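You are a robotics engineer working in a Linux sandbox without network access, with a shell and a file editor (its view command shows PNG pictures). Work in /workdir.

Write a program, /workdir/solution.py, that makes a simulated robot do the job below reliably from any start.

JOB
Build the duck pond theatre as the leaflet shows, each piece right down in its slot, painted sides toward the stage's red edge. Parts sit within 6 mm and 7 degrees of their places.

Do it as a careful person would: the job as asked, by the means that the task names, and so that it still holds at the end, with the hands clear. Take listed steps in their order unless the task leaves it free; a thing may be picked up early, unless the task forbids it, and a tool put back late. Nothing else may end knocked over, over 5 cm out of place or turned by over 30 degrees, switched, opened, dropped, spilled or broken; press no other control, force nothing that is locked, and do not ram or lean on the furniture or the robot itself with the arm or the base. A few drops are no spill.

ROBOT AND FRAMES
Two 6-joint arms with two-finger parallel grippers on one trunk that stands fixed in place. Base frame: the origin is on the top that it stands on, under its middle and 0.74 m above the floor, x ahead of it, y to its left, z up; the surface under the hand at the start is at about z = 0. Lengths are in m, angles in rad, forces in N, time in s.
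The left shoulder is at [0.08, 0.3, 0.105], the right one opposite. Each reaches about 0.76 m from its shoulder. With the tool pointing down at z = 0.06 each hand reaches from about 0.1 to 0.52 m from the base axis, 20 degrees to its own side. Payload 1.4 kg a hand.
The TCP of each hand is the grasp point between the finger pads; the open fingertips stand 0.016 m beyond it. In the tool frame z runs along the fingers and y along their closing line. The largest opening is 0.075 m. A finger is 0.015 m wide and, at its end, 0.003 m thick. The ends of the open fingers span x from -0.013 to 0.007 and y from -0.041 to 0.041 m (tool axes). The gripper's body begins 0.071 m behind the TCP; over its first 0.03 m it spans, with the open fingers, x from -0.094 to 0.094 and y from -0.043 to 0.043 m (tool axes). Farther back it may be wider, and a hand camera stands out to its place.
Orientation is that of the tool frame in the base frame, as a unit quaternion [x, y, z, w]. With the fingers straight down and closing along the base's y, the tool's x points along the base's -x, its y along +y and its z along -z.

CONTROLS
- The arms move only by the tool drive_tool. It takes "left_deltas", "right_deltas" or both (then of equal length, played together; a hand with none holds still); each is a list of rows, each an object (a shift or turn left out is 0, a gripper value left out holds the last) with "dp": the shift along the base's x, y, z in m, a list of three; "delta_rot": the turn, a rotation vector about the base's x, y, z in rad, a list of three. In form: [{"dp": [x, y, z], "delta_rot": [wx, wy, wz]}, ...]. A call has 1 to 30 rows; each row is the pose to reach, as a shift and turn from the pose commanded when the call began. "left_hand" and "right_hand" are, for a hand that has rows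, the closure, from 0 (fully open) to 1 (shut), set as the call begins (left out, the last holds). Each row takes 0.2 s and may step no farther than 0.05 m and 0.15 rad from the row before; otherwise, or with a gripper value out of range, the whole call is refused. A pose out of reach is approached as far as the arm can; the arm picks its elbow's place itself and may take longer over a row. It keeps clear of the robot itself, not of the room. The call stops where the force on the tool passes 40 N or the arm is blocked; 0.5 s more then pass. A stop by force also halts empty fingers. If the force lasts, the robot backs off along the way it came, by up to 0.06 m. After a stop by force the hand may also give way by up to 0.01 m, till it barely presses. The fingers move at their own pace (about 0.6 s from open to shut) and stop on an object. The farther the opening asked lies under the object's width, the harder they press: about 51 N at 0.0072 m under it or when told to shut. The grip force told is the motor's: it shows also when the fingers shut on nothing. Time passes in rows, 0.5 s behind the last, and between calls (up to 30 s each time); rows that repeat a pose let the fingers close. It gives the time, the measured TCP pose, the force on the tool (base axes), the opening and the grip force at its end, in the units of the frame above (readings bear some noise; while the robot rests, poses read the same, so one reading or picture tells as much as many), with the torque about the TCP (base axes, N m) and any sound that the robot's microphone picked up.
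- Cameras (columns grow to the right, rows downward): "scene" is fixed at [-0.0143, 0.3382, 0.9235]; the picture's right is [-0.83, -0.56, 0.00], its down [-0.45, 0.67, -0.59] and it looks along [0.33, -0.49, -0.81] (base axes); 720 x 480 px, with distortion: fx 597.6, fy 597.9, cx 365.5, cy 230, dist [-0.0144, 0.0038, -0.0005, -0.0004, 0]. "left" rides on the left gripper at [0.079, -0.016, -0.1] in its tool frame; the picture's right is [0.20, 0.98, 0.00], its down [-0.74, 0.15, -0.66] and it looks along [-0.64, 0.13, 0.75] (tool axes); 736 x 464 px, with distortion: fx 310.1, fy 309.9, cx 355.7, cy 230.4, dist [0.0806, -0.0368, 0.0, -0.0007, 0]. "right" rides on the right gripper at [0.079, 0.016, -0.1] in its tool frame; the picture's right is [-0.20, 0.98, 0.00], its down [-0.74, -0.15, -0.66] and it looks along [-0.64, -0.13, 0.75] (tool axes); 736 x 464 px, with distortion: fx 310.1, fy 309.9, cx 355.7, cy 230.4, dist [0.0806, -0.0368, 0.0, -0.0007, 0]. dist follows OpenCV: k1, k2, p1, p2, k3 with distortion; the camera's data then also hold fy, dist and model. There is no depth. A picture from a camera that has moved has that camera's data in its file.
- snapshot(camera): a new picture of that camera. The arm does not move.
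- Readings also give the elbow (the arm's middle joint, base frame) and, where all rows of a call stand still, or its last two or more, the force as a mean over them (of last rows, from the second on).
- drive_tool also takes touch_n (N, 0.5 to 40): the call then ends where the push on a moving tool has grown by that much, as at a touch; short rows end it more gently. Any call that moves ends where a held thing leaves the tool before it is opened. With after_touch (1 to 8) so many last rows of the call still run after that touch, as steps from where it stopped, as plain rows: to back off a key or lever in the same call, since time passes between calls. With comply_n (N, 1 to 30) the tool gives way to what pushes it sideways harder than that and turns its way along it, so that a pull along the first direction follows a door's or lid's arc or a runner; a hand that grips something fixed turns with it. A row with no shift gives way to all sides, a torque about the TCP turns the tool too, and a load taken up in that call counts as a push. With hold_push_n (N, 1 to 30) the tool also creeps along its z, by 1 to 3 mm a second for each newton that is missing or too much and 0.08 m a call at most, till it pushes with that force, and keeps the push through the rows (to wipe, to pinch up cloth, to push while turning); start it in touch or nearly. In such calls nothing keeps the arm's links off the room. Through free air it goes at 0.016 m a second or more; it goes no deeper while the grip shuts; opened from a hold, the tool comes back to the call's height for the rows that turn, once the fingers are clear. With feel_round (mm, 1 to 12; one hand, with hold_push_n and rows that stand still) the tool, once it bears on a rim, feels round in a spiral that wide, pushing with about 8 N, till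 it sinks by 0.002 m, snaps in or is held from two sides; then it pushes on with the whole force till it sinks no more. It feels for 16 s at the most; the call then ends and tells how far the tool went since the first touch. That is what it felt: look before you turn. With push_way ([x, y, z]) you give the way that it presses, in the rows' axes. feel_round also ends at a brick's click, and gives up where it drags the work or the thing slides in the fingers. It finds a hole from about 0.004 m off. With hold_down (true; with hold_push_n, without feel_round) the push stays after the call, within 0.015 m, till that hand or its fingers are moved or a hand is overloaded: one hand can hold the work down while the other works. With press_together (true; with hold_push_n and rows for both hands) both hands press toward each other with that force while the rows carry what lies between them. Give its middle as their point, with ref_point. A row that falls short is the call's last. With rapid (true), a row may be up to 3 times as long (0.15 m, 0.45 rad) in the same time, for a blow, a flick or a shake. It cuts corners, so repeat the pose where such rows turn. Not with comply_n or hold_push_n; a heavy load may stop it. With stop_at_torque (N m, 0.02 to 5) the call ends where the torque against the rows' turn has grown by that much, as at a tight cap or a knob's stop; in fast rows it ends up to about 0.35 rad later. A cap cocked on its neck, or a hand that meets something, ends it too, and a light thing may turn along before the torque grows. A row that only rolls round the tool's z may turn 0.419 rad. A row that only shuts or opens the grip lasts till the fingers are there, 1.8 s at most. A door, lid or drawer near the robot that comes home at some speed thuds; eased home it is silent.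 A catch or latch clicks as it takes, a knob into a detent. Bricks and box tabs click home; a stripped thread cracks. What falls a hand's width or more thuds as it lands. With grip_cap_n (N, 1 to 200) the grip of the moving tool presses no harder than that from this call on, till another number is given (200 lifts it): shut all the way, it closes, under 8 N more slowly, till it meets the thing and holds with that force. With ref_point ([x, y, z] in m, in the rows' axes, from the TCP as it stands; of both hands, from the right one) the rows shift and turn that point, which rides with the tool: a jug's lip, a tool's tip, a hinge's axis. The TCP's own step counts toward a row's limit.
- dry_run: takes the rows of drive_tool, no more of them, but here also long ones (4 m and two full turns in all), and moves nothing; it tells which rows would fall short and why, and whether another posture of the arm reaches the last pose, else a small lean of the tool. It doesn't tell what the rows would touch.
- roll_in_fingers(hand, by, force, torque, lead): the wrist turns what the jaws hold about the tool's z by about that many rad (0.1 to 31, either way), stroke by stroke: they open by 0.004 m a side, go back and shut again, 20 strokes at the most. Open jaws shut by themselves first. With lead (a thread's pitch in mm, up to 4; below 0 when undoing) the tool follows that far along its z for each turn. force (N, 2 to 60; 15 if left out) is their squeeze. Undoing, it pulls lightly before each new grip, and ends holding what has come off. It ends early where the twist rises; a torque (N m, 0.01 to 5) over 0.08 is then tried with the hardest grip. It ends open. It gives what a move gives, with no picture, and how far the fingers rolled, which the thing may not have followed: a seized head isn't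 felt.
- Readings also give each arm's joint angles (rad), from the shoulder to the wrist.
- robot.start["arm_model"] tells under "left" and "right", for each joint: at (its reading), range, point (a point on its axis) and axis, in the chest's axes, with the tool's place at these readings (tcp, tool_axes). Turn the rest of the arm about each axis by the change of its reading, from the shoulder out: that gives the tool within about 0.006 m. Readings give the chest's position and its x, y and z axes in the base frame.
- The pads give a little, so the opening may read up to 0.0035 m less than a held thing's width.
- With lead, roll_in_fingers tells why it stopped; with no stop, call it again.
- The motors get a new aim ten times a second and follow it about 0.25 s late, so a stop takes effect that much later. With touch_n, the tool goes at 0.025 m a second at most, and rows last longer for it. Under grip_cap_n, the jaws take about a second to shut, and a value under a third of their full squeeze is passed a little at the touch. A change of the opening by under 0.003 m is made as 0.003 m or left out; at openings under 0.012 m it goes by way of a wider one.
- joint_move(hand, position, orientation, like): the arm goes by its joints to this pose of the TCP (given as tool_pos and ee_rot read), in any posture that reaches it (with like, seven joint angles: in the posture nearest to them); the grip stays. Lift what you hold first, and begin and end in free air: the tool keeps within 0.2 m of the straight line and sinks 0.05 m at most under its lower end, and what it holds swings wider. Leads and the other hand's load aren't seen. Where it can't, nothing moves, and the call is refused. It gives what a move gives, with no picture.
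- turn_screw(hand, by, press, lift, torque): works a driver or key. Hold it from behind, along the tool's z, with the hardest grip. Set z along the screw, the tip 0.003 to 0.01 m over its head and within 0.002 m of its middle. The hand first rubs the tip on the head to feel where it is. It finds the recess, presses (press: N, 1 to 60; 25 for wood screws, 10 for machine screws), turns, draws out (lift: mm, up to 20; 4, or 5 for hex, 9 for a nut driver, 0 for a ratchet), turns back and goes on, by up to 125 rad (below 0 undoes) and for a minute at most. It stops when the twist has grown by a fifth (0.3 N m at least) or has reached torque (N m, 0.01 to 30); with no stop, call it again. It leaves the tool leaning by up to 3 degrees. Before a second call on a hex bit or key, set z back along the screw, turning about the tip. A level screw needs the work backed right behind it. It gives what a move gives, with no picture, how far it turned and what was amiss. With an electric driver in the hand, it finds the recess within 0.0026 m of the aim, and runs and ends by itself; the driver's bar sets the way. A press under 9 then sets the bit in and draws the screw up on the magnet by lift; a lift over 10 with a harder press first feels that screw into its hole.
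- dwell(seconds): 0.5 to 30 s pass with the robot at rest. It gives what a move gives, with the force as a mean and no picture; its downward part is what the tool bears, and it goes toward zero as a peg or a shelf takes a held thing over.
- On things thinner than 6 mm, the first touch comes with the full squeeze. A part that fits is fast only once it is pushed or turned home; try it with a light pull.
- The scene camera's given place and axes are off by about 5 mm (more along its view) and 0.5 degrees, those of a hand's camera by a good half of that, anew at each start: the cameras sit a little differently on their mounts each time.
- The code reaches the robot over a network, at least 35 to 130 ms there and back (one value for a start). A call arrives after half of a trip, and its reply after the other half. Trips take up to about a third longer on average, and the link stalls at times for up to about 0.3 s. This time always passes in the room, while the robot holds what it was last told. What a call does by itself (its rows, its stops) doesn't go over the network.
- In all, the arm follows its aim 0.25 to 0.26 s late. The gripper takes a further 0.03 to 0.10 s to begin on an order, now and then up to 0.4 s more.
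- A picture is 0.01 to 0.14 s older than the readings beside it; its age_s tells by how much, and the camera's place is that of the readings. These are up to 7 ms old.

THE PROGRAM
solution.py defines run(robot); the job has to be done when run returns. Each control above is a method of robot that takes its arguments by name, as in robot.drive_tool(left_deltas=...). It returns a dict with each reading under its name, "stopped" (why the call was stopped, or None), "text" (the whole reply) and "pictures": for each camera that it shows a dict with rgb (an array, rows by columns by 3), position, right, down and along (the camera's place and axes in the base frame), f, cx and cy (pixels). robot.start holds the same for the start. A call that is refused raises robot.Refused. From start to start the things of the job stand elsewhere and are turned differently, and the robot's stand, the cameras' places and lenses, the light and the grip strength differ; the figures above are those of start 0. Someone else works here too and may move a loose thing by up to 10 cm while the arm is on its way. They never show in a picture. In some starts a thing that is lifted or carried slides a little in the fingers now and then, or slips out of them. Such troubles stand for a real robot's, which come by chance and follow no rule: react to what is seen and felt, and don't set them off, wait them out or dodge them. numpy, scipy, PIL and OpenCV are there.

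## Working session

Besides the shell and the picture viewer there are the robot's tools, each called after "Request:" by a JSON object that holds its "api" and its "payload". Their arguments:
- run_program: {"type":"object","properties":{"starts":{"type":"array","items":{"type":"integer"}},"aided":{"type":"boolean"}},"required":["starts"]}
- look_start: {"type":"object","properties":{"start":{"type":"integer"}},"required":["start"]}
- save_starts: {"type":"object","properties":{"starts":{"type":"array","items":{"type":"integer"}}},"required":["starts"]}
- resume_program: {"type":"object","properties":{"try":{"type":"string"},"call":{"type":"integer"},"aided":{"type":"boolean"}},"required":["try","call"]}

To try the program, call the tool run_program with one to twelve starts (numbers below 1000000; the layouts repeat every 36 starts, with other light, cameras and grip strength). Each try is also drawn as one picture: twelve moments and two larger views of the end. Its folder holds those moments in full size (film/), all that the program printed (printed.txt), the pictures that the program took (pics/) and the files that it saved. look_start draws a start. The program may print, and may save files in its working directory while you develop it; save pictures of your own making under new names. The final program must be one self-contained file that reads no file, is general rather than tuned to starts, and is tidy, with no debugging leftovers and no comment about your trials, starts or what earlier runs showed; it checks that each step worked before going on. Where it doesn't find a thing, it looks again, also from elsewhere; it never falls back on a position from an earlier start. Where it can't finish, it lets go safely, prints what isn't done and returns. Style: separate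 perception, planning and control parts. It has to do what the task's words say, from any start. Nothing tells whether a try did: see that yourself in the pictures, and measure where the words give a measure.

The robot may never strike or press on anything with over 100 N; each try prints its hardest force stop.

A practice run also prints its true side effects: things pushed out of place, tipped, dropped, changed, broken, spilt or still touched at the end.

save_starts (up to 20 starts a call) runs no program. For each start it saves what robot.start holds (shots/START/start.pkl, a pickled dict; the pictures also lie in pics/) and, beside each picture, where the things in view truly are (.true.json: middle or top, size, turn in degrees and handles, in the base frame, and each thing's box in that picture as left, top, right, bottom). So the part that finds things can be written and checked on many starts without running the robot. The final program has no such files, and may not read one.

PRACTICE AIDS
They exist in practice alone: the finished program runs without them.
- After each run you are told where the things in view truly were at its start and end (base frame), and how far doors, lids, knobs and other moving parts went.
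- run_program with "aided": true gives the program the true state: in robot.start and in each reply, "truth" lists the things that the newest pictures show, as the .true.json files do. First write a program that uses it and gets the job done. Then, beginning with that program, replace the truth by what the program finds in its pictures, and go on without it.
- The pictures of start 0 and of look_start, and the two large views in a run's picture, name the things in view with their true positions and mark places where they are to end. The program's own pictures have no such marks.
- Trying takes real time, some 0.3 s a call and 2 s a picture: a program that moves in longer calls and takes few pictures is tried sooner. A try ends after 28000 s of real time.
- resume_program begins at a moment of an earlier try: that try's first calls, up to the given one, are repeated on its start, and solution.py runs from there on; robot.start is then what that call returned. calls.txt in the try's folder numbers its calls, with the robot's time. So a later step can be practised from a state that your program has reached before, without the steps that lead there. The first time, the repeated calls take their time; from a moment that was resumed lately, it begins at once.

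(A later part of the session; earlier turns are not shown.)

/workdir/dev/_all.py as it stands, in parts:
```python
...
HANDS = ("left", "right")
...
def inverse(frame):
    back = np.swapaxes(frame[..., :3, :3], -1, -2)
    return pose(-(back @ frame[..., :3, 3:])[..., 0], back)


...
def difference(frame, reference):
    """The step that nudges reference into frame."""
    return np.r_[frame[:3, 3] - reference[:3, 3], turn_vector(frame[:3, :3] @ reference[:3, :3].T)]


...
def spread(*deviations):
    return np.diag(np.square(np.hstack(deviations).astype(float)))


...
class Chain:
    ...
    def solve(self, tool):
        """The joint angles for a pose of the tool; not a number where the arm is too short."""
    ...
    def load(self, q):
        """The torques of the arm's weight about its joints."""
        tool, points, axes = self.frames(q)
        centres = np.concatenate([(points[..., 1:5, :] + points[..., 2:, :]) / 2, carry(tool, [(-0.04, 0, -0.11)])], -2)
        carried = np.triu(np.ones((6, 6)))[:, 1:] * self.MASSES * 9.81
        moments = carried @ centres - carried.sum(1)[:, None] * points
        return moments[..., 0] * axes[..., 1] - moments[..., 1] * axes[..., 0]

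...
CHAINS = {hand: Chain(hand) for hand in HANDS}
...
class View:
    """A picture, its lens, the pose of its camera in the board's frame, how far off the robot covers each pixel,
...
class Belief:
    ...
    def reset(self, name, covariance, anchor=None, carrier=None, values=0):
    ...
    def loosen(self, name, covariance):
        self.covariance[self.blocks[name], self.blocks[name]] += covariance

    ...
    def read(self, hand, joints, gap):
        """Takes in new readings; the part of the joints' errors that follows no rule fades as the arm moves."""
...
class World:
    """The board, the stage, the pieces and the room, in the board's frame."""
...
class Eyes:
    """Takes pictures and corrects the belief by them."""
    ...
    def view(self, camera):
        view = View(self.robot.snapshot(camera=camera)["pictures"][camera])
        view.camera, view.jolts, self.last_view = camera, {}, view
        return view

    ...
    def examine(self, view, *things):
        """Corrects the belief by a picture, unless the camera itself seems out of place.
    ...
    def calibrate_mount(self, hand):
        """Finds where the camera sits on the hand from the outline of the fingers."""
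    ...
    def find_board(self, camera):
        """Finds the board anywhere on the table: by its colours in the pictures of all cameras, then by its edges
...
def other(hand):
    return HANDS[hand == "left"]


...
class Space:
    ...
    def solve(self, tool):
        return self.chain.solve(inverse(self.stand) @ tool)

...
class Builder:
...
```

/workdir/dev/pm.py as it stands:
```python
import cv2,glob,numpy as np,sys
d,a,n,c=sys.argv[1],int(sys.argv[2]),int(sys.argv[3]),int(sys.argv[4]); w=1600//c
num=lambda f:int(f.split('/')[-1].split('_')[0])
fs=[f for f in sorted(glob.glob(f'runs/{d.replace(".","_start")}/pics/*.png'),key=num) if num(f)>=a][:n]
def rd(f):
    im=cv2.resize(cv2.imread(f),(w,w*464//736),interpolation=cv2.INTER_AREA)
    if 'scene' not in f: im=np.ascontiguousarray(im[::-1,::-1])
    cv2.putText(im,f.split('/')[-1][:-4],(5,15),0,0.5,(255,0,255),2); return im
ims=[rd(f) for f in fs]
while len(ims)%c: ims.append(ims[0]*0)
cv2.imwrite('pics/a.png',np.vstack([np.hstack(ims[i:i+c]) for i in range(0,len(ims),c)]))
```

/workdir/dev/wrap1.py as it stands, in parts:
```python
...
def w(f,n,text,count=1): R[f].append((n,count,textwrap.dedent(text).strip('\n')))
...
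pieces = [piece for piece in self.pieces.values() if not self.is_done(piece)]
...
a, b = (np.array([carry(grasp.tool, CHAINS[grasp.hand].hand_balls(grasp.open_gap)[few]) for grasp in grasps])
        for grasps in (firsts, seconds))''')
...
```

Request:
{"api": "run_program", "payload": {"starts": [972035,972010,972021,972008,972013,972022,972030,972032,972025,972006,972007,972016]}}

```text
start 972035: the program ran to its end; ended at 1447 s after 621 calls; force stops 0; side effects: none; picture: runs/033_start972035/film.png
truly, at the start (base frame, m): sky flat middle [0.459, 0.107, 0.088], turned -90.0 degrees; hill flat middle [0.459, -0.427, 0.056], turned -90.0 degrees; apple tree middle [0.389, 0.162, 0.073], turned -90.0 degrees; cherry tree middle [0.389, 0.052, 0.073], turned -90.0 degrees; long wave strip middle [0.389, -0.427, 0.032], turned -90.0 degrees; mother duck middle [0.319, 0.161, 0.046], turned -90.0 degrees; duckling middle [0.319, 0.046, 0.034], turned -90.0 degrees; duckling middle [0.319, -0.364, 0.034], turned -90.0 degrees; short wave strip middle [0.254, 0.107, 0.026], turned -90.0 degrees; reed clump middle [0.319, -0.435, 0.046], turned -90.0 degrees; reed clump middle [0.319, -0.5, 0.046], turned -90.0 degrees; card sun middle [0.196, 0.107, 0.059], turned -90.0 degrees; curtain pillar middle [0.254, -0.382, 0.087], turned -90.0 degrees; curtain pillar middle [0.254, -0.472, 0.087], turned -90.0 degrees; star arch middle [0.439, -0.16, 0.029], turned -90.0 degrees
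truly, at the end (base frame, m): sky flat middle [0.359, -0.161, 0.093], turned -90.0 degrees; hill flat middle [0.331, -0.16, 0.061], turned -90.0 degrees; apple tree middle [0.306, -0.094, 0.078], turned -90.0 degrees; cherry tree middle [0.303, -0.227, 0.078], turned -90.0 degrees; long wave strip middle [0.275, -0.16, 0.037], turned -90.0 degrees; mother duck middle [0.247, -0.116, 0.051], turned -90.0 degrees; duckling middle [0.247, -0.175, 0.039], turned -90.0 degrees; duckling middle [0.247, -0.219, 0.039], turned -90.0 degrees; short wave strip middle [0.219, -0.161, 0.031], turned -90.0 degrees; reed clump middle [0.219, -0.084, 0.051], turned -90.0 degrees; reed clump middle [0.219, -0.236, 0.051], turned -90.0 degrees; card sun middle [0.359, -0.213, 0.161], turned -90.0 degrees; curtain pillar middle [0.193, -0.052, 0.092], turned -90.0 degrees; curtain pillar middle [0.193, -0.268, 0.092], turned -89.0 degrees; star arch middle [0.193, -0.161, 0.177], turned -90.0 degrees
A step failed: the right pillar is not where it was
A step failed: the right pillar is not where it was
The theatre is built.

start 972010: the program ran to its end; ended at 5087 s after 1278 calls; force stops 0; side effects: none; picture: runs/033_start972010/film.png
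truly, at the start (base frame, m): sky flat middle [0.509, 0.157, 0.088], turned -90.0 degrees; hill flat middle [0.509, -0.377, 0.056], turned -90.0 degrees; apple tree middle [0.439, 0.212, 0.073], turned -90.0 degrees; cherry tree middle [0.439, 0.102, 0.073], turned -90.0 degrees; long wave strip middle [0.439, -0.377, 0.032], turned -90.0 degrees; mother duck middle [0.369, 0.211, 0.046], turned -90.0 degrees; duckling middle [0.369, 0.096, 0.034], turned -90.0 degrees; duckling middle [0.369, -0.314, 0.034], turned -90.0 degrees; short wave strip middle [0.304, 0.157, 0.026], turned -90.0 degrees; reed clump middle [0.369, -0.385, 0.046], turned -90.0 degrees; card sun middle [0.246, 0.157, 0.059], turned -90.0 degrees; curtain pillar middle [0.304, -0.332, 0.087], turned -91.0 degrees; curtain pillar middle [0.304, -0.422, 0.087], turned -90.0 degrees; star arch middle [0.554, -0.284, 0.01], turned 90.0 degrees; theatre board middle [0.374, -0.11, 0.03], turned -90.0 degrees; theatre stage middle [0.326, -0.11, 0.019], turned -90.0 degrees
truly, at the end (base frame, m): sky flat middle [0.41, -0.124, 0.093], turned -91.0 degrees; hill flat middle [0.382, -0.124, 0.061], turned -91.0 degrees; apple tree middle [0.354, -0.057, 0.078], turned -91.0 degrees; cherry tree middle [0.353, -0.19, 0.078], turned -91.0 degrees; long wave strip middle [0.326, -0.124, 0.037], turned -91.0 degrees; mother duck middle [0.298, -0.079, 0.051], turned -91.0 degrees; short wave strip middle [0.308, 0.144, 0.026], turned -91.0 degrees; reed clump middle [0.367, -0.399, 0.046], turned -91.0 degrees; reed clump middle [0.366, -0.464, 0.046], turned -91.0 degrees; card sun middle [0.409, -0.175, 0.161], turned -90.0 degrees; curtain pillar middle [0.301, -0.435, 0.087], turned -91.0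 degrees; star arch middle [0.553, -0.285, 0.006], turned 89.0 degrees
A step failed: no way for the fingers to the hill
A step failed: the hill is not where it was
A step failed: the hill is not where it was
A step failed: the mother duck is not where it was
A step failed: the second duckling is not where it was
A step failed: no way to grasp the second duckling
A step failed: the second duckling is not to be found
A step failed: the second duckling is not to be found
A step failed: no way to grasp the second duckling
A step failed: the second duckling is not to be found
A step failed: the second duckling is not to be found
A step failed: the second duckling is not to be found
A step failed: the second duckling is not to be found
A step failed: the second duckling is not to be found
A step failed: the second duckling is not to be found
A step failed: no way to grasp the second duckling
A step failed: the second duckling is not to be found
A step failed: the second duckling is not to be found
A step failed: no way to grasp the second duckling
A step failed: the second duckling is not to be found
A step failed: the second duckling is not to be found
A step failed: the second duckling is not to be found
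A step failed: the second duckling is not to be found
A step failed: the second duckling is not to be found
A step failed: the second duckling is not to be found
A step failed: the second duckling is not to be found
A step failed: the second duckling is not to be found
A step failed: the second duckling is not to be found
Not done: second duckling, left reed, right reed, short wave, left pillar, right pillar, arch

start 972021: the program ran to its end; ended at 1420 s after 628 calls; force stops 0; side effects: none; picture: runs/033_start972021/film.png
truly, at the start (base frame, m): sky flat middle [0.509, 0.107, 0.088], turned -90.0 degrees; hill flat middle [0.509, -0.427, 0.056], turned -90.0 degrees; apple tree middle [0.439, 0.162, 0.073], turned -90.0 degrees; cherry tree middle [0.439, 0.052, 0.073], turned -90.0 degrees; long wave strip middle [0.439, -0.427, 0.032], turned -90.0 degrees; mother duck middle [0.369, 0.161, 0.046], turned -90.0 degrees; duckling middle [0.369, 0.046, 0.034], turned -90.0 degrees; duckling middle [0.369, -0.364, 0.034], turned -90.0 degrees; short wave strip middle [0.304, 0.107, 0.026], turned -90.0 degrees; reed clump middle [0.369, -0.435, 0.046], turned -90.0 degrees; reed clump middle [0.369, -0.5, 0.046], turned -90.0 degrees; card sun middle [0.246, 0.107, 0.059], turned -90.0 degrees; curtain pillar middle [0.304, -0.382, 0.087], turned -90.0 degrees; curtain pillar middle [0.304, -0.472, 0.087], turned -90.0 degrees; star arch middle [0.489, -0.16, 0.029], turned -90.0 degrees; theatre stage middle [0.327, -0.16, 0.019], turned -90.0 degrees
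truly, at the end (base frame, m): sky flat middle [0.409, -0.161, 0.093], turned -90.0 degrees; hill flat middle [0.381, -0.16, 0.061], turned -90.0 degrees; apple tree middle [0.356, -0.095, 0.078], turned -90.0 degrees; cherry tree middle [0.353, -0.226, 0.078], turned -90.0 degrees; long wave strip middle [0.325, -0.16, 0.037], turned -90.0 degrees; mother duck middle [0.297, -0.116, 0.051], turned -90.0 degrees; duckling middle [0.297, -0.176, 0.039], turned -90.0 degrees; duckling middle [0.297, -0.219, 0.039], turned -90.0 degrees; short wave strip middle [0.269, -0.16, 0.031], turned -90.0 degrees; reed clump middle [0.269, -0.084, 0.051], turned -90.0 degrees; card sun middle [0.409, -0.212, 0.161], turned -90.0 degrees; curtain pillar middle [0.243, -0.053, 0.092], turned -90.0 degrees; curtain pillar middle [0.243, -0.269, 0.092], turned -90.0 degrees; star arch middle [0.243, -0.16, 0.177], turned -90.0 degrees
The theatre is built.

start 972008: the program ran to its end; ended at 1335 s after 582 calls; force stops 0; side effects: none; picture: runs/033_start972008/film.png
truly, at the start (base frame, m): sky flat middle [0.509, 0.107, 0.088], turned -90.0 degrees; hill flat middle [0.509, -0.427, 0.056], turned -90.0 degrees; apple tree middle [0.439, 0.162, 0.073], turned -90.0 degrees; cherry tree middle [0.439, 0.052, 0.073], turned -90.0 degrees; long wave strip middle [0.439, -0.427, 0.032], turned -90.0 degrees; mother duck middle [0.369, 0.161, 0.046], turned -90.0 degrees; duckling middle [0.369, 0.046, 0.034], turned -90.0 degrees; duckling middle [0.369, -0.364, 0.034], turned -90.0 degrees; short wave strip middle [0.304, 0.107, 0.026], turned -90.0 degrees; reed clump middle [0.369, -0.435, 0.046], turned -90.0 degrees; reed clump middle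 [0.369, -0.5, 0.046], turned -90.0 degrees; card sun middle [0.246, 0.107, 0.059], turned -90.0 degrees; curtain pillar middle [0.304, -0.382, 0.087], turned -90.0 degrees; curtain pillar middle [0.304, -0.472, 0.087], turned -90.0 degrees; star arch middle [0.489, -0.16, 0.029], turned -90.0 degrees; theatre stage middle [0.327, -0.16, 0.019], turned -90.0 degrees
truly, at the end (base frame, m): sky flat middle [0.409, -0.16, 0.093], turned -90.0 degrees; hill flat middle [0.381, -0.159, 0.061], turned -90.0 degrees; apple tree middle [0.353, -0.094, 0.078], turned -90.0 degrees; cherry tree middle [0.353, -0.226, 0.078], turned -90.0 degrees; long wave strip middle [0.325, -0.16, 0.037], turned -90.0 degrees; mother duck middle [0.297, -0.116, 0.051], turned -90.0 degrees; duckling middle [0.297, -0.175, 0.039], turned -90.0 degrees; duckling middle [0.297, -0.219, 0.039], turned -90.0 degrees; short wave strip middle [0.269, -0.16, 0.031], turned -90.0 degrees; reed clump middle [0.269, -0.083, 0.051], turned -91.0 degrees; reed clump middle [0.269, -0.235, 0.051], turned -92.0 degrees; card sun middle [0.409, -0.211, 0.161], turned -91.0 degrees; curtain pillar middle [0.243, -0.052, 0.092], turned -90.0 degrees; curtain pillar middle [0.243, -0.269, 0.092], turned -89.0 degrees; star arch middle [0.243, -0.16, 0.177], turned -90.0 degrees
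The theatre is built.

start 972013: the program ran to its end; ended at 1439 s after 597 calls; force stops 0; side effects: none; picture: runs/033_start972013/film.png
truly, at the start (base frame, m): sky flat middle [0.459, 0.107, 0.088], turned -90.0 degrees; hill flat middle [0.459, -0.427, 0.056], turned -90.0 degrees; apple tree middle [0.389, 0.162, 0.073], turned -90.0 degrees; cherry tree middle [0.389, 0.052, 0.073], turned -90.0 degrees; long wave strip middle [0.389, -0.427, 0.032], turned -90.0 degrees; mother duck middle [0.319, 0.161, 0.046], turned -90.0 degrees; duckling middle [0.319, 0.046, 0.034], turned -90.0 degrees; duckling middle [0.319, -0.364, 0.034], turned -90.0 degrees; short wave strip middle [0.254, 0.107, 0.026], turned -90.0 degrees; reed clump middle [0.319, -0.435, 0.046], turned -90.0 degrees; reed clump middle [0.319, -0.5, 0.046], turned -90.0 degrees; card sun middle [0.196, 0.107, 0.059], turned -90.0 degrees; curtain pillar middle [0.254, -0.382, 0.087], turned -90.0 degrees; curtain pillar middle [0.254, -0.472, 0.087], turned -90.0 degrees; star arch middle [0.439, -0.16, 0.029], turned -90.0 degrees
truly, at the end (base frame, m): sky flat middle [0.359, -0.161, 0.093], turned -90.0 degrees; hill flat middle [0.331, -0.159, 0.061], turned -90.0 degrees; apple tree middle [0.306, -0.094, 0.078], turned -90.0 degrees; cherry tree middle [0.303, -0.226, 0.078], turned -89.0 degrees; long wave strip middle [0.275, -0.16, 0.037], turned -90.0 degrees; mother duck middle [0.247, -0.116, 0.051], turned -90.0 degrees; duckling middle [0.247, -0.175, 0.039], turned -90.0 degrees; duckling middle [0.247, -0.219, 0.039], turned -90.0 degrees; short wave strip middle [0.219, -0.16, 0.031], turned -90.0 degrees; reed clump middle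 [0.219, -0.084, 0.051], turned -92.0 degrees; reed clump middle [0.219, -0.236, 0.051], turned -90.0 degrees; card sun middle [0.359, -0.212, 0.161], turned -90.0 degrees; curtain pillar middle [0.193, -0.053, 0.092], turned -90.0 degrees; curtain pillar middle [0.193, -0.268, 0.092], turned -90.0 degrees; star arch middle [0.193, -0.161, 0.177], turned -90.0 degrees
A step failed: the right pillar is not where it was
A step failed: the right pillar is not where it was
The theatre is built.

start 972022: the program ran to its end; ended at 1524 s after 679 calls; force stops 0; side effects: none; picture: runs/033_start972022/film.png
truly, at the start (base frame, m): sky flat middle [0.459, 0.107, 0.088], turned -90.0 degrees; hill flat middle [0.459, -0.427, 0.056], turned -90.0 degrees; apple tree middle [0.389, 0.162, 0.073], turned -90.0 degrees; cherry tree middle [0.389, 0.052, 0.073], turned -90.0 degrees; long wave strip middle [0.389, -0.427, 0.032], turned -90.0 degrees; mother duck middle [0.319, 0.161, 0.046], turned -90.0 degrees; duckling middle [0.319, 0.046, 0.034], turned -90.0 degrees; duckling middle [0.319, -0.364, 0.034], turned -90.0 degrees; short wave strip middle [0.254, 0.107, 0.026], turned -90.0 degrees; reed clump middle [0.319, -0.435, 0.046], turned -90.0 degrees; reed clump middle [0.319, -0.5, 0.046], turned -90.0 degrees; card sun middle [0.196, 0.107, 0.059], turned -90.0 degrees; curtain pillar middle [0.254, -0.382, 0.087], turned -90.0 degrees; curtain pillar middle [0.254, -0.472, 0.087], turned -90.0 degrees; star arch middle [0.439, -0.16, 0.029], turned -90.0 degrees
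truly, at the end (base frame, m): sky flat middle [0.359, -0.161, 0.093], turned -90.0 degrees; hill flat middle [0.331, -0.16, 0.061], turned -90.0 degrees; apple tree middle [0.306, -0.094, 0.078], turned -90.0 degrees; cherry tree middle [0.303, -0.226, 0.078], turned -90.0 degrees; long wave strip middle [0.275, -0.16, 0.037], turned -90.0 degrees; mother duck middle [0.247, -0.116, 0.051], turned -90.0 degrees; duckling middle [0.247, -0.175, 0.039], turned -90.0 degrees; duckling middle [0.247, -0.219, 0.039], turned -90.0 degrees; short wave strip middle [0.219, -0.161, 0.031], turned -90.0 degrees; reed clump middle [0.219, -0.084, 0.051], turned -90.0 degrees; card sun middle [0.359, -0.212, 0.161], turned -90.0 degrees; curtain pillar middle [0.193, -0.053, 0.092], turned -90.0 degrees; curtain pillar middle [0.193, -0.268, 0.092], turned -90.0 degrees; star arch middle [0.193, -0.161, 0.177], turned -90.0 degrees
The theatre is built.

start 972030: the program ran to its end; ended at 1538 s after 624 calls; force stops 0; side effects: none; picture: runs/033_start972030/film.png
truly, at the start (base frame, m): sky flat middle [0.459, 0.107, 0.088], turned -90.0 degrees; hill flat middle [0.459, -0.427, 0.056], turned -90.0 degrees; apple tree middle [0.389, 0.162, 0.073], turned -90.0 degrees; cherry tree middle [0.389, 0.052, 0.073], turned -90.0 degrees; long wave strip middle [0.389, -0.427, 0.032], turned -90.0 degrees; mother duck middle [0.319, 0.161, 0.046], turned -90.0 degrees; duckling middle [0.319, 0.046, 0.034], turned -90.0 degrees; duckling middle [0.319, -0.364, 0.034], turned -90.0 degrees; short wave strip middle [0.254, 0.107, 0.026], turned -90.0 degrees; reed clump middle [0.319, -0.435, 0.046], turned -90.0 degrees; reed clump middle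 [0.319, -0.5, 0.046], turned -90.0 degrees; card sun middle [0.196, 0.107, 0.059], turned -90.0 degrees; curtain pillar middle [0.254, -0.382, 0.087], turned -90.0 degrees; curtain pillar middle [0.254, -0.472, 0.087], turned -90.0 degrees; star arch middle [0.439, -0.16, 0.029], turned -90.0 degrees
truly, at the end (base frame, m): sky flat middle [0.359, -0.16, 0.093], turned -90.0 degrees; hill flat middle [0.331, -0.16, 0.061], turned -90.0 degrees; apple tree middle [0.305, -0.094, 0.078], turned -90.0 degrees; cherry tree middle [0.303, -0.226, 0.078], turned -89.0 degrees; long wave strip middle [0.275, -0.16, 0.037], turned -90.0 degrees; mother duck middle [0.247, -0.116, 0.051], turned -90.0 degrees; duckling middle [0.247, -0.175, 0.039], turned -90.0 degrees; duckling middle [0.247, -0.219, 0.039], turned -90.0 degrees; short wave strip middle [0.219, -0.16, 0.031], turned -90.0 degrees; reed clump middle [0.219, -0.237, 0.051], turned -90.0 degrees; card sun middle [0.359, -0.211, 0.161], turned -90.0 degrees; curtain pillar middle [0.193, -0.053, 0.092], turned -90.0 degrees; curtain pillar middle [0.193, -0.269, 0.092], turned -89.0 degrees; star arch middle [0.193, -0.161, 0.177], turned -90.0 degrees
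A step failed: the right pillar is not where it was
The theatre is built.

start 972032: the program ran to its end; ended at 1351 s after 573 calls; force stops 0; side effects: none; picture: runs/033_start972032/film.png
truly, at the start (base frame, m): sky flat middle [0.459, 0.107, 0.088], turned -90.0 degrees; hill flat middle [0.459, -0.427, 0.056], turned -90.0 degrees; apple tree middle [0.389, 0.162, 0.073], turned -90.0 degrees; cherry tree middle [0.389, 0.052, 0.073], turned -90.0 degrees; long wave strip middle [0.389, -0.427, 0.032], turned -90.0 degrees; mother duck middle [0.319, 0.161, 0.046], turned -90.0 degrees; duckling middle [0.319, 0.046, 0.034], turned -90.0 degrees; duckling middle [0.319, -0.364, 0.034], turned -90.0 degrees; short wave strip middle [0.254, 0.107, 0.026], turned -90.0 degrees; reed clump middle [0.319, -0.435, 0.046], turned -90.0 degrees; reed clump middle [0.319, -0.5, 0.046], turned -90.0 degrees; card sun middle [0.196, 0.107, 0.059], turned -90.0 degrees; curtain pillar middle [0.254, -0.382, 0.087], turned -90.0 degrees; curtain pillar middle [0.254, -0.472, 0.087], turned -90.0 degrees; star arch middle [0.439, -0.16, 0.029], turned -90.0 degrees
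truly, at the end (base frame, m): sky flat middle [0.359, -0.16, 0.093], turned -90.0 degrees; hill flat middle [0.331, -0.16, 0.061], turned -90.0 degrees; apple tree middle [0.306, -0.094, 0.078], turned -90.0 degrees; cherry tree middle [0.303, -0.227, 0.078], turned -90.0 degrees; long wave strip middle [0.275, -0.16, 0.037], turned -90.0 degrees; mother duck middle [0.247, -0.116, 0.051], turned -90.0 degrees; duckling middle [0.247, -0.175, 0.039], turned -90.0 degrees; duckling middle [0.247, -0.219, 0.039], turned -90.0 degrees; short wave strip middle [0.219, -0.16, 0.031], turned -90.0 degrees; reed clump middle [0.219, -0.084, 0.051], turned -91.0 degrees; reed clump middle [0.219, -0.236, 0.051], turned -90.0 degrees; card sun middle [0.359, -0.212, 0.161], turned -90.0 degrees; curtain pillar middle [0.193, -0.052, 0.092], turned -90.0 degrees; curtain pillar middle [0.193, -0.268, 0.092], turned -90.0 degrees; star arch middle [0.193, -0.16, 0.177], turned -90.0 degrees
The theatre is built.

start 972025: the program ran to its end; ended at 1358 s after 610 calls; force stops 0; side effects: none; picture: runs/033_start972025/film.png
truly, at the start (base frame, m): sky flat middle [0.509, 0.157, 0.088], turned -90.0 degrees; hill flat middle [0.509, -0.377, 0.056], turned -90.0 degrees; apple tree middle [0.439, 0.212, 0.073], turned -90.0 degrees; cherry tree middle [0.439, 0.102, 0.073], turned -90.0 degrees; long wave strip middle [0.439, -0.377, 0.032], turned -90.0 degrees; mother duck middle [0.369, 0.211, 0.046], turned -90.0 degrees; duckling middle [0.369, 0.096, 0.034], turned -90.0 degrees; duckling middle [0.369, -0.314, 0.034], turned -90.0 degrees; short wave strip middle [0.304, 0.157, 0.026], turned -90.0 degrees; reed clump middle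 [0.369, -0.385, 0.046], turned -90.0 degrees; reed clump middle [0.369, -0.45, 0.046], turned -90.0 degrees; card sun middle [0.246, 0.157, 0.059], turned -90.0 degrees; curtain pillar middle [0.304, -0.332, 0.087], turned -90.0 degrees; curtain pillar middle [0.304, -0.422, 0.087], turned -90.0 degrees; star arch middle [0.489, -0.11, 0.029], turned -90.0 degrees; theatre board middle [0.374, -0.11, 0.03], turned -90.0 degrees
truly, at the end (base frame, m): sky flat middle [0.409, -0.11, 0.093], turned -90.0 degrees; hill flat middle [0.381, -0.11, 0.061], turned -90.0 degrees; apple tree middle [0.353, -0.044, 0.078], turned -90.0 degrees; cherry tree middle [0.353, -0.176, 0.078], turned -90.0 degrees; long wave strip middle [0.325, -0.11, 0.037], turned -90.0 degrees; mother duck middle [0.297, -0.066, 0.051], turned -90.0 degrees; duckling middle [0.297, -0.125, 0.039], turned -90.0 degrees; duckling middle [0.297, -0.169, 0.039], turned -90.0 degrees; short wave strip middle [0.269, -0.11, 0.031], turned -90.0 degrees; reed clump middle [0.269, -0.034, 0.051], turned -90.0 degrees; reed clump middle [0.269, -0.186, 0.051], turned -90.0 degrees; card sun middle [0.409, -0.163, 0.161], turned -90.0 degrees; curtain pillar middle [0.243, -0.003, 0.092], turned -90.0 degrees; curtain pillar middle [0.243, -0.219, 0.092], turned -90.0 degrees; star arch middle [0.243, -0.111, 0.177], turned -90.0 degrees
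The theatre is built.

start 972006: the program ran to its end; ended at 1361 s after 584 calls; force stops 0; side effects: none; picture: runs/033_start972006/film.png
truly, at the start (base frame, m): sky flat middle [0.509, 0.157, 0.088], turned -90.0 degrees; hill flat middle [0.509, -0.377, 0.056], turned -90.0 degrees; apple tree middle [0.439, 0.212, 0.073], turned -90.0 degrees; cherry tree middle [0.439, 0.102, 0.073], turned -90.0 degrees; long wave strip middle [0.439, -0.377, 0.032], turned -90.0 degrees; mother duck middle [0.369, 0.211, 0.046], turned -90.0 degrees; duckling middle [0.369, 0.096, 0.034], turned -90.0 degrees; duckling middle [0.369, -0.314, 0.034], turned -90.0 degrees; short wave strip middle [0.304, 0.157, 0.026], turned -90.0 degrees; reed clump middle [0.369, -0.385, 0.046], turned -90.0 degrees; reed clump middle [0.369, -0.45, 0.046], turned -90.0 degrees; card sun middle [0.246, 0.157, 0.059], turned -90.0 degrees; curtain pillar middle [0.304, -0.332, 0.087], turned -90.0 degrees; curtain pillar middle [0.304, -0.422, 0.087], turned -90.0 degrees; star arch middle [0.548, -0.073, 0.02], turned 91.0 degrees; theatre board middle [0.374, -0.11, 0.03], turned -90.0 degrees
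truly, at the end (base frame, m): sky flat middle [0.409, -0.11, 0.093], turned -90.0 degrees; hill flat middle [0.381, -0.109, 0.061], turned -90.0 degrees; apple tree middle [0.353, -0.044, 0.078], turned -90.0 degrees; cherry tree middle [0.353, -0.177, 0.078], turned -91.0 degrees; long wave strip middle [0.325, -0.11, 0.037], turned -90.0 degrees; mother duck middle [0.297, -0.067, 0.051], turned -90.0 degrees; duckling middle [0.297, -0.125, 0.039], turned -90.0 degrees; duckling middle [0.297, -0.169, 0.039], turned -90.0 degrees; short wave strip middle [0.269, -0.11, 0.031], turned -90.0 degrees; reed clump middle [0.269, -0.034, 0.051], turned -90.0 degrees; reed clump middle [0.269, -0.187, 0.051], turned -89.0 degrees; card sun middle [0.409, -0.161, 0.161], turned -89.0 degrees; curtain pillar middle [0.243, -0.002, 0.092], turned -90.0 degrees; curtain pillar middle [0.243, -0.219, 0.092], turned -89.0 degrees; star arch middle [0.243, -0.11, 0.177], turned -90.0 degrees
The theatre is built.

start 972007: the program ran to its end; ended at 1485 s after 613 calls; force stops 0; side effects: none; picture: runs/033_start972007/film.png
truly, at the start (base frame, m): sky flat middle [0.459, 0.057, 0.088], turned -90.0 degrees; hill flat middle [0.459, -0.477, 0.056], turned -90.0 degrees; apple tree middle [0.389, 0.112, 0.073], turned -90.0 degrees; cherry tree middle [0.389, 0.002, 0.073], turned -90.0 degrees; long wave strip middle [0.389, -0.477, 0.032], turned -90.0 degrees; mother duck middle [0.319, 0.111, 0.046], turned -90.0 degrees; duckling middle [0.319, -0.004, 0.034], turned -90.0 degrees; duckling middle [0.319, -0.414, 0.034], turned -90.0 degrees; short wave strip middle [0.254, 0.057, 0.026], turned -90.0 degrees; reed clump middle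 [0.319, -0.485, 0.046], turned -90.0 degrees; reed clump middle [0.319, -0.55, 0.046], turned -90.0 degrees; card sun middle [0.196, 0.057, 0.059], turned -90.0 degrees; curtain pillar middle [0.254, -0.432, 0.087], turned -90.0 degrees; curtain pillar middle [0.254, -0.522, 0.087], turned -90.0 degrees; star arch middle [0.439, -0.21, 0.029], turned -90.0 degrees; theatre stage middle [0.277, -0.21, 0.019], turned -90.0 degrees
truly, at the end (base frame, m): sky flat middle [0.359, -0.21, 0.093], turned -90.0 degrees; hill flat middle [0.331, -0.211, 0.061], turned -90.0 degrees; apple tree middle [0.303, -0.144, 0.078], turned -90.0 degrees; cherry tree middle [0.306, -0.277, 0.078], turned -90.0 degrees; long wave strip middle [0.275, -0.21, 0.037], turned -90.0 degrees; mother duck middle [0.247, -0.166, 0.051], turned -90.0 degrees; duckling middle [0.247, -0.225, 0.039], turned -89.0 degrees; duckling middle [0.247, -0.269, 0.039], turned -90.0 degrees; short wave strip middle [0.219, -0.21, 0.031], turned -90.0 degrees; reed clump middle [0.219, -0.135, 0.051], turned -90.0 degrees; reed clump middle [0.219, -0.285, 0.051], turned -90.0 degrees; card sun middle [0.358, -0.261, 0.161], turned -90.0 degrees; curtain pillar middle [0.193, -0.102, 0.092], turned -91.0 degrees; curtain pillar middle [0.193, -0.318, 0.092], turned -90.0 degrees; star arch middle [0.194, -0.21, 0.177], turned -90.0 degrees; theatre stage middle [0.277, -0.21, 0.019], turned -90.0 degrees
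The theatre is built.

start 972016: the program ran to its end; ended at 1335 s after 581 calls; force stops 0; side effects: none; picture: runs/033_start972016/film.png
truly, at the start (base frame, m): sky flat middle [0.459, 0.107, 0.088], turned -90.0 degrees; hill flat middle [0.459, -0.427, 0.056], turned -90.0 degrees; apple tree middle [0.389, 0.162, 0.073], turned -90.0 degrees; cherry tree middle [0.389, 0.052, 0.073], turned -90.0 degrees; long wave strip middle [0.389, -0.427, 0.032], turned -90.0 degrees; mother duck middle [0.319, 0.161, 0.046], turned -90.0 degrees; duckling middle [0.319, 0.046, 0.034], turned -90.0 degrees; duckling middle [0.319, -0.364, 0.034], turned -90.0 degrees; short wave strip middle [0.254, 0.107, 0.026], turned -90.0 degrees; reed clump middle [0.319, -0.435, 0.046], turned -90.0 degrees; reed clump middle [0.319, -0.5, 0.046], turned -90.0 degrees; card sun middle [0.196, 0.107, 0.059], turned -90.0 degrees; curtain pillar middle [0.254, -0.382, 0.087], turned -90.0 degrees; curtain pillar middle [0.254, -0.472, 0.087], turned -90.0 degrees; star arch middle [0.471, -0.176, 0.029], turned -88.0 degrees
truly, at the end (base frame, m): sky flat middle [0.359, -0.16, 0.093], turned -90.0 degrees; hill flat middle [0.331, -0.161, 0.061], turned -90.0 degrees; apple tree middle [0.303, -0.095, 0.078], turned -90.0 degrees; cherry tree middle [0.303, -0.227, 0.078], turned -89.0 degrees; long wave strip middle [0.275, -0.16, 0.037], turned -90.0 degrees; mother duck middle [0.247, -0.116, 0.051], turned -90.0 degrees; duckling middle [0.247, -0.175, 0.039], turned -90.0 degrees; duckling middle [0.247, -0.219, 0.039], turned -90.0 degrees; short wave strip middle [0.219, -0.16, 0.031], turned -90.0 degrees; reed clump middle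 [0.219, -0.084, 0.051], turned -91.0 degrees; reed clump middle [0.219, -0.236, 0.051], turned -90.0 degrees; card sun middle [0.358, -0.212, 0.161], turned -90.0 degrees; curtain pillar middle [0.193, -0.053, 0.092], turned -90.0 degrees; curtain pillar middle [0.193, -0.269, 0.092], turned -90.0 degrees; star arch middle [0.193, -0.161, 0.177], turned -90.0 degrees
The theatre is built.
```

```bash
cd /workdir; ls runs/033_start972010/pics | grep png | sed -n '1,215p' | tr '\n' ' ' | sed 's/.png//g; s/_left/l/g; s/_right/r/g; s/_scene/S/g'; echo; python3 dev/pm.py 033.972010 128 30 6
```

```text
000l 000r 000S 001S 002l 003r 005l 010r 014S 017l 019l 022l 025l 029r 032r 034r 037r 042r 045r 047r 055r 060l 061r 063l 064r 066r 069r 071r 073r 076r 078r 080r 083r 086l 087r 091l 092r 095l 1000r 1003l 1005l 1008r 1011l 1013l 1016r 1019l 1021l 1023S 1025l 1028r 102r 1030r 1033l 1035l 1038r 1041l 1043l 1046r 1049l 1051l 1053l 1056r 1058r 105r 1061S 1064l 1068r 1071r 1075l 1078r 1081r 1084l 1087r 1089r 1092l 1096r 1099r 1102l 1105l 1107S 1109l 1113r 1117l 1119l 111r 1121l 1124r 1127l 1129l 1132r 1135l 1137l 1139l 1143r 1145r 1147S 1150l 1153r 1155r 1158l 1161r 1163r 1166l 1169r 116l 1171r 1174l 1177r 1179r 117r 1181r 1184r 1187l 1189l 1191S 1193l 1196r 1198r 1201l 1203l 1206r 1209l 120l 1211l 1214r 1217l 1219l 121r 1221l 1224r 1226r 1228S 1231l 1235r 1237r 123r 1240l 1243r 1246r 1249l 1252r 1255r 1258l 125r 1261r 1263r 1266l 1268l 1270S 1273l 1277r 1280r 1283l 1285l 1288r 1291l 1293l 1296r 1299l 129l 1301l 1303l 1306r 1308r 130r 1310S 1312l 1316r 1319r 1322l 1324l 1327r 132l 1330l 1332l 1335r 1338l 133r 1340l 1342l 1344l 1348r 135l 136r 138l 139r 143l 144r 147l 148r 152l 157r 159r 167r 168l 173l 174r 181l 182r 184r 187r 190l 192l 204r 205l 207r 213r 214l 216r 222r 223l 226r 229r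 241l 242r 
```

View /workdir/pics/a.png

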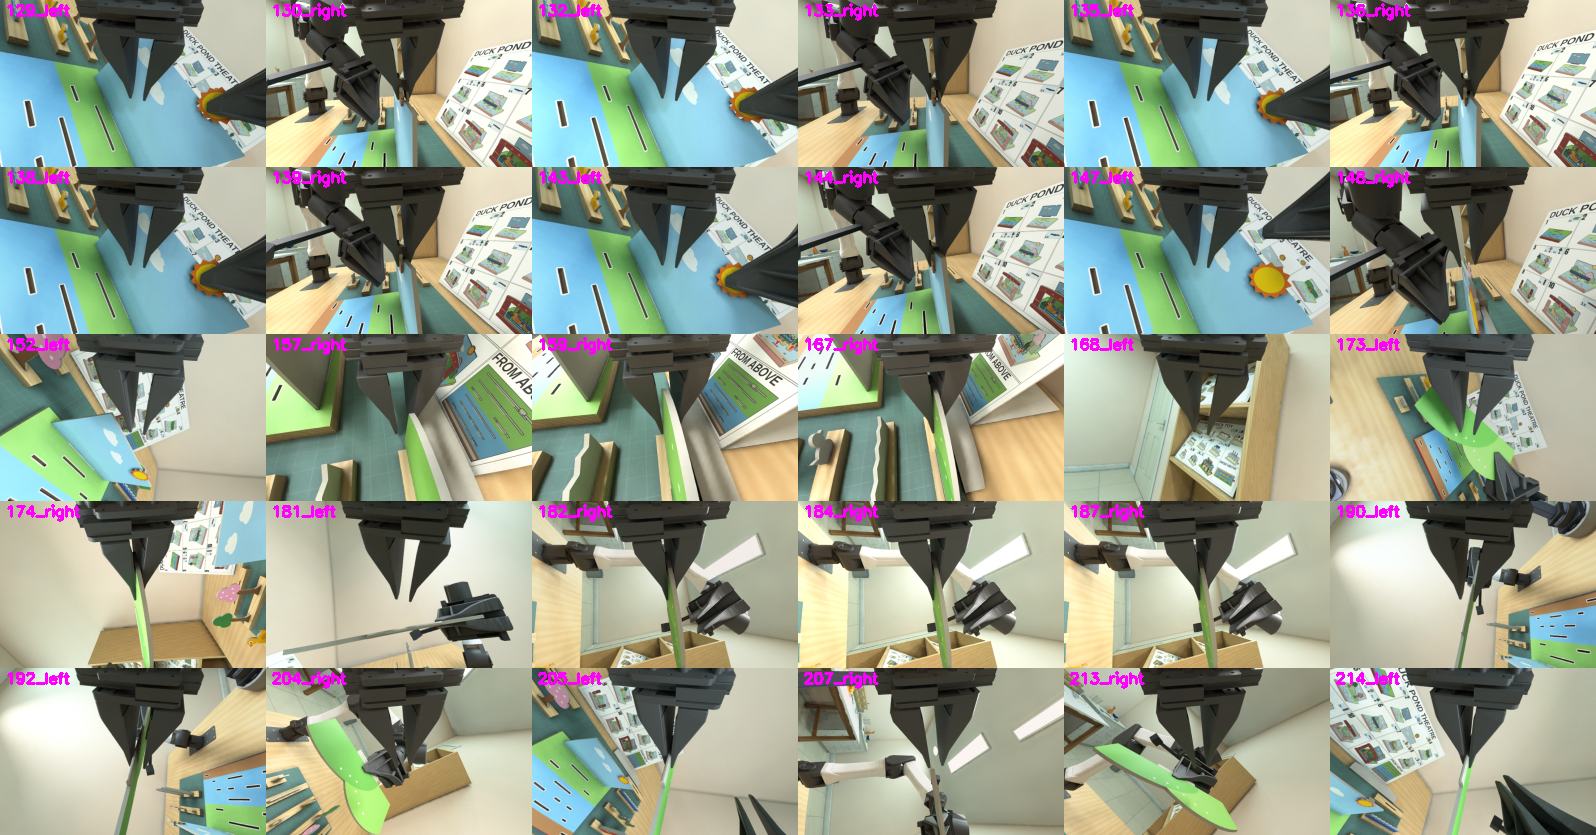

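```bash
cd /workdir; cat > dev/t95.py <<'E'
import sys; sys.path.insert(0,'/workdir/dev')
import lib
from lib import *
lib.SAY=lambda *a:None
F='/workdir/runs/033_start972010/pics/'
def pic(n):
    f=glob.glob(F+'%03d_*.json'%n)[0]; d=json.load(open(f)); d['rgb']=cv2.imread(f[:-4]+'png')[...,::-1]; return f.split('_')[-1][:-5],d
def joints(h,d): return CHAINS[h].solve(View(d).told@inverse(CHAINS[h].mount))
class R:
    def snapshot(s,camera): return {'pictures':{camera:s.p[camera]}}
r=R(); w=World(); b=w.belief; e=Eyes(r,w)
def js(n): return json.load(open(F+n+'.json'))|{'rgb':cv2.imread(F+n+'.png')[...,::-1]}
r.p={c:js('000_'+c) for c in ('scene','left','right')}
for h in HANDS: b.read(h,joints(h,r.p[h]),0.075)
e.find_board('scene')
for h in HANDS: e.calibrate_mount(h)
nums=sorted(int(os.path.basename(f).split('_')[0]) for f in glob.glob(F+'*.json'))
b0=None; w.pieces['arch'].lost=True
for n in [k for k in nums if 8<k<int(sys.argv[1])]:
    c,d=pic(n); r.p[c]=d
    if c!='scene': b.read(other(c),Builder.PARKED,0.014); b.read(c,joints(c,d),0.012)
    if n>150: b.loosen('board',spread(0.003,0.003,0,0,0,0.006))
    if n>100: w.pieces['sky'].lost or b.reset('sky',World.IN_SLOT,w.pieces['sky'].part.seat,'stage')
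    s=e.examine(e.view(c))
    if n<150: b0=b['board']
    if n>140 and s: print('%d%s%s'%(n,c[0],''.join('TF'[not v] for v in s.values())),*np.round(difference(b['board'],b0)[[0,1,5]]*1000).astype(int),end='; ',flush=True)
E
timeout 550 python3 dev/t95.py 480
```

```text
143lTT 0 0 0; 144rTT 0 0 0; 147lTT 0 0 0; 148rTT 0 0 0; 152lTT -1 0 -4; 157rTT 2 -1 -4; 159rTT 1 -5 -14; 167rTT 2 -14 -9; 173lTT -2 -14 -17; 174rT 2 -15 -16; 182rT 1 -16 -11; 184rT 2 -16 -10; 187rT 2 -15 -8; 190lTT -2 -15 -21; 192lTT 0 -14 -18; 204rT -1 -14 -9; 205lTT 3 -12 -12; 214lTT -1 -16 -15; 222rTT 0 -12 -9; 223lTT 3 -11 -11; 241lTT -1 -14 -17; 242rTT 2 -15 -14; 244lTT -1 -14 -17; 245rTT 2 -15 -13; 247rTT 2 -13 -9; 250lTT -1 -14 -15; 251rTT 3 -14 -13; 254lTT -1 -14 -15; 255rTT 2 -15 -11; 259lTT 2 -12 -13; 261lTT -2 -15 -18; 264lTT 0 -14 -15; 267lTT 0 -14 -15; 273rTT 1 -13 -11; 274lTT 3 -13 -12; 276rTT 1 -13 -11; 277lTT 3 -12 -14; 279lTT 2 -13 -16; 281lTT 2 -14 -17; 284rTT 1 -13 -12; 285lTT 3 -12 -14; 288lTT 2 -13 -16; 289rTT 1 -13 -12; 293rTT 1 -14 -14; 297lTT 0 -14 -16; 300lTT 0 -14 -15; 303lTT 0 -14 -16; 309rTT 2 -14 -17; 310lTT 2 -14 -11; 312rTT 2 -14 -17; 313lTT 0 -15 -17; 315lTT 0 -15 -16; 317lTT 0 -15 -15; 319lTT 0 -15 -16; 321lTT 0 -15 -16; 326rTT 2 -14 -17; 327lTT 2 -13 -12; 330lTT 1 -14 -14; 331rTT 2 -14 -17; 335rTT 2 -15 -14; 338rTT 0 -13 -8; 342rTT 0 -13 -9; 346rTT 1 -13 -12; 350lTT 0 -14 -13; 351rTT 2 -14 -14; 353lTT 0 -14 -13; 354rTT 1 -13 -8; 356rTT 1 -13 -10; 359rTT 2 -13 -12; 361rTT 2 -14 -12; 363rTT 2 -14 -12; 366lTT 0 -14 -13; 367rTT 2 -14 -13; 370lTT 0 -14 -13; 371rFT 1 -14 -14; 374lTT 1 -12 -13; 378lTT 1 -13 -12; 380sTT 1 -13 -12; 382lT -1 -14 -18; 385rTT 1 -13 -10; 387rTT 0 -14 -11; 390lTT 1 -14 -13; 394rTT 2 -13 -16; 397rTT 1 -14 -17; 400lTT -1 -14 -18; 403lT 0 -15 -14; 406lTT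 -1 -14 -16; 408lTT 0 -14 -15; 411lTT 0 -13 -15; 415rTT 1 -14 -12; 416lTT 2 -13 -10; 418rTT 1 -14 -11; 419lTT 2 -12 -10; 422lTT 1 -13 -12; 425rTT 1 -13 -12; 426lT 2 -12 -10; 429lTT 2 -13 -13; 430rTT 1 -13 -12; 434rTT 1 -13 -8; 438lTT 0 -14 -15; 441lTT -1 -14 -15; 446lTT 0 -14 -15; 449rT 1 -13 -12; 450lTT 0 -14 -14; 452rTT 1 -13 -12; 453lFT 2 -13 -11; 455lFT 2 -13 -11; 457lFT 2 -12 -12; 458rT 1 -13 -12; 462rTT 1 -13 -11; 463lFT 2 -12 -12; 466lT 2 -13 -12; 467rFT 1 -13 -11; 473rTT 1 -13 -11; 476rTT 0 -13 -11; 478sT 1 -13 -12; 
```

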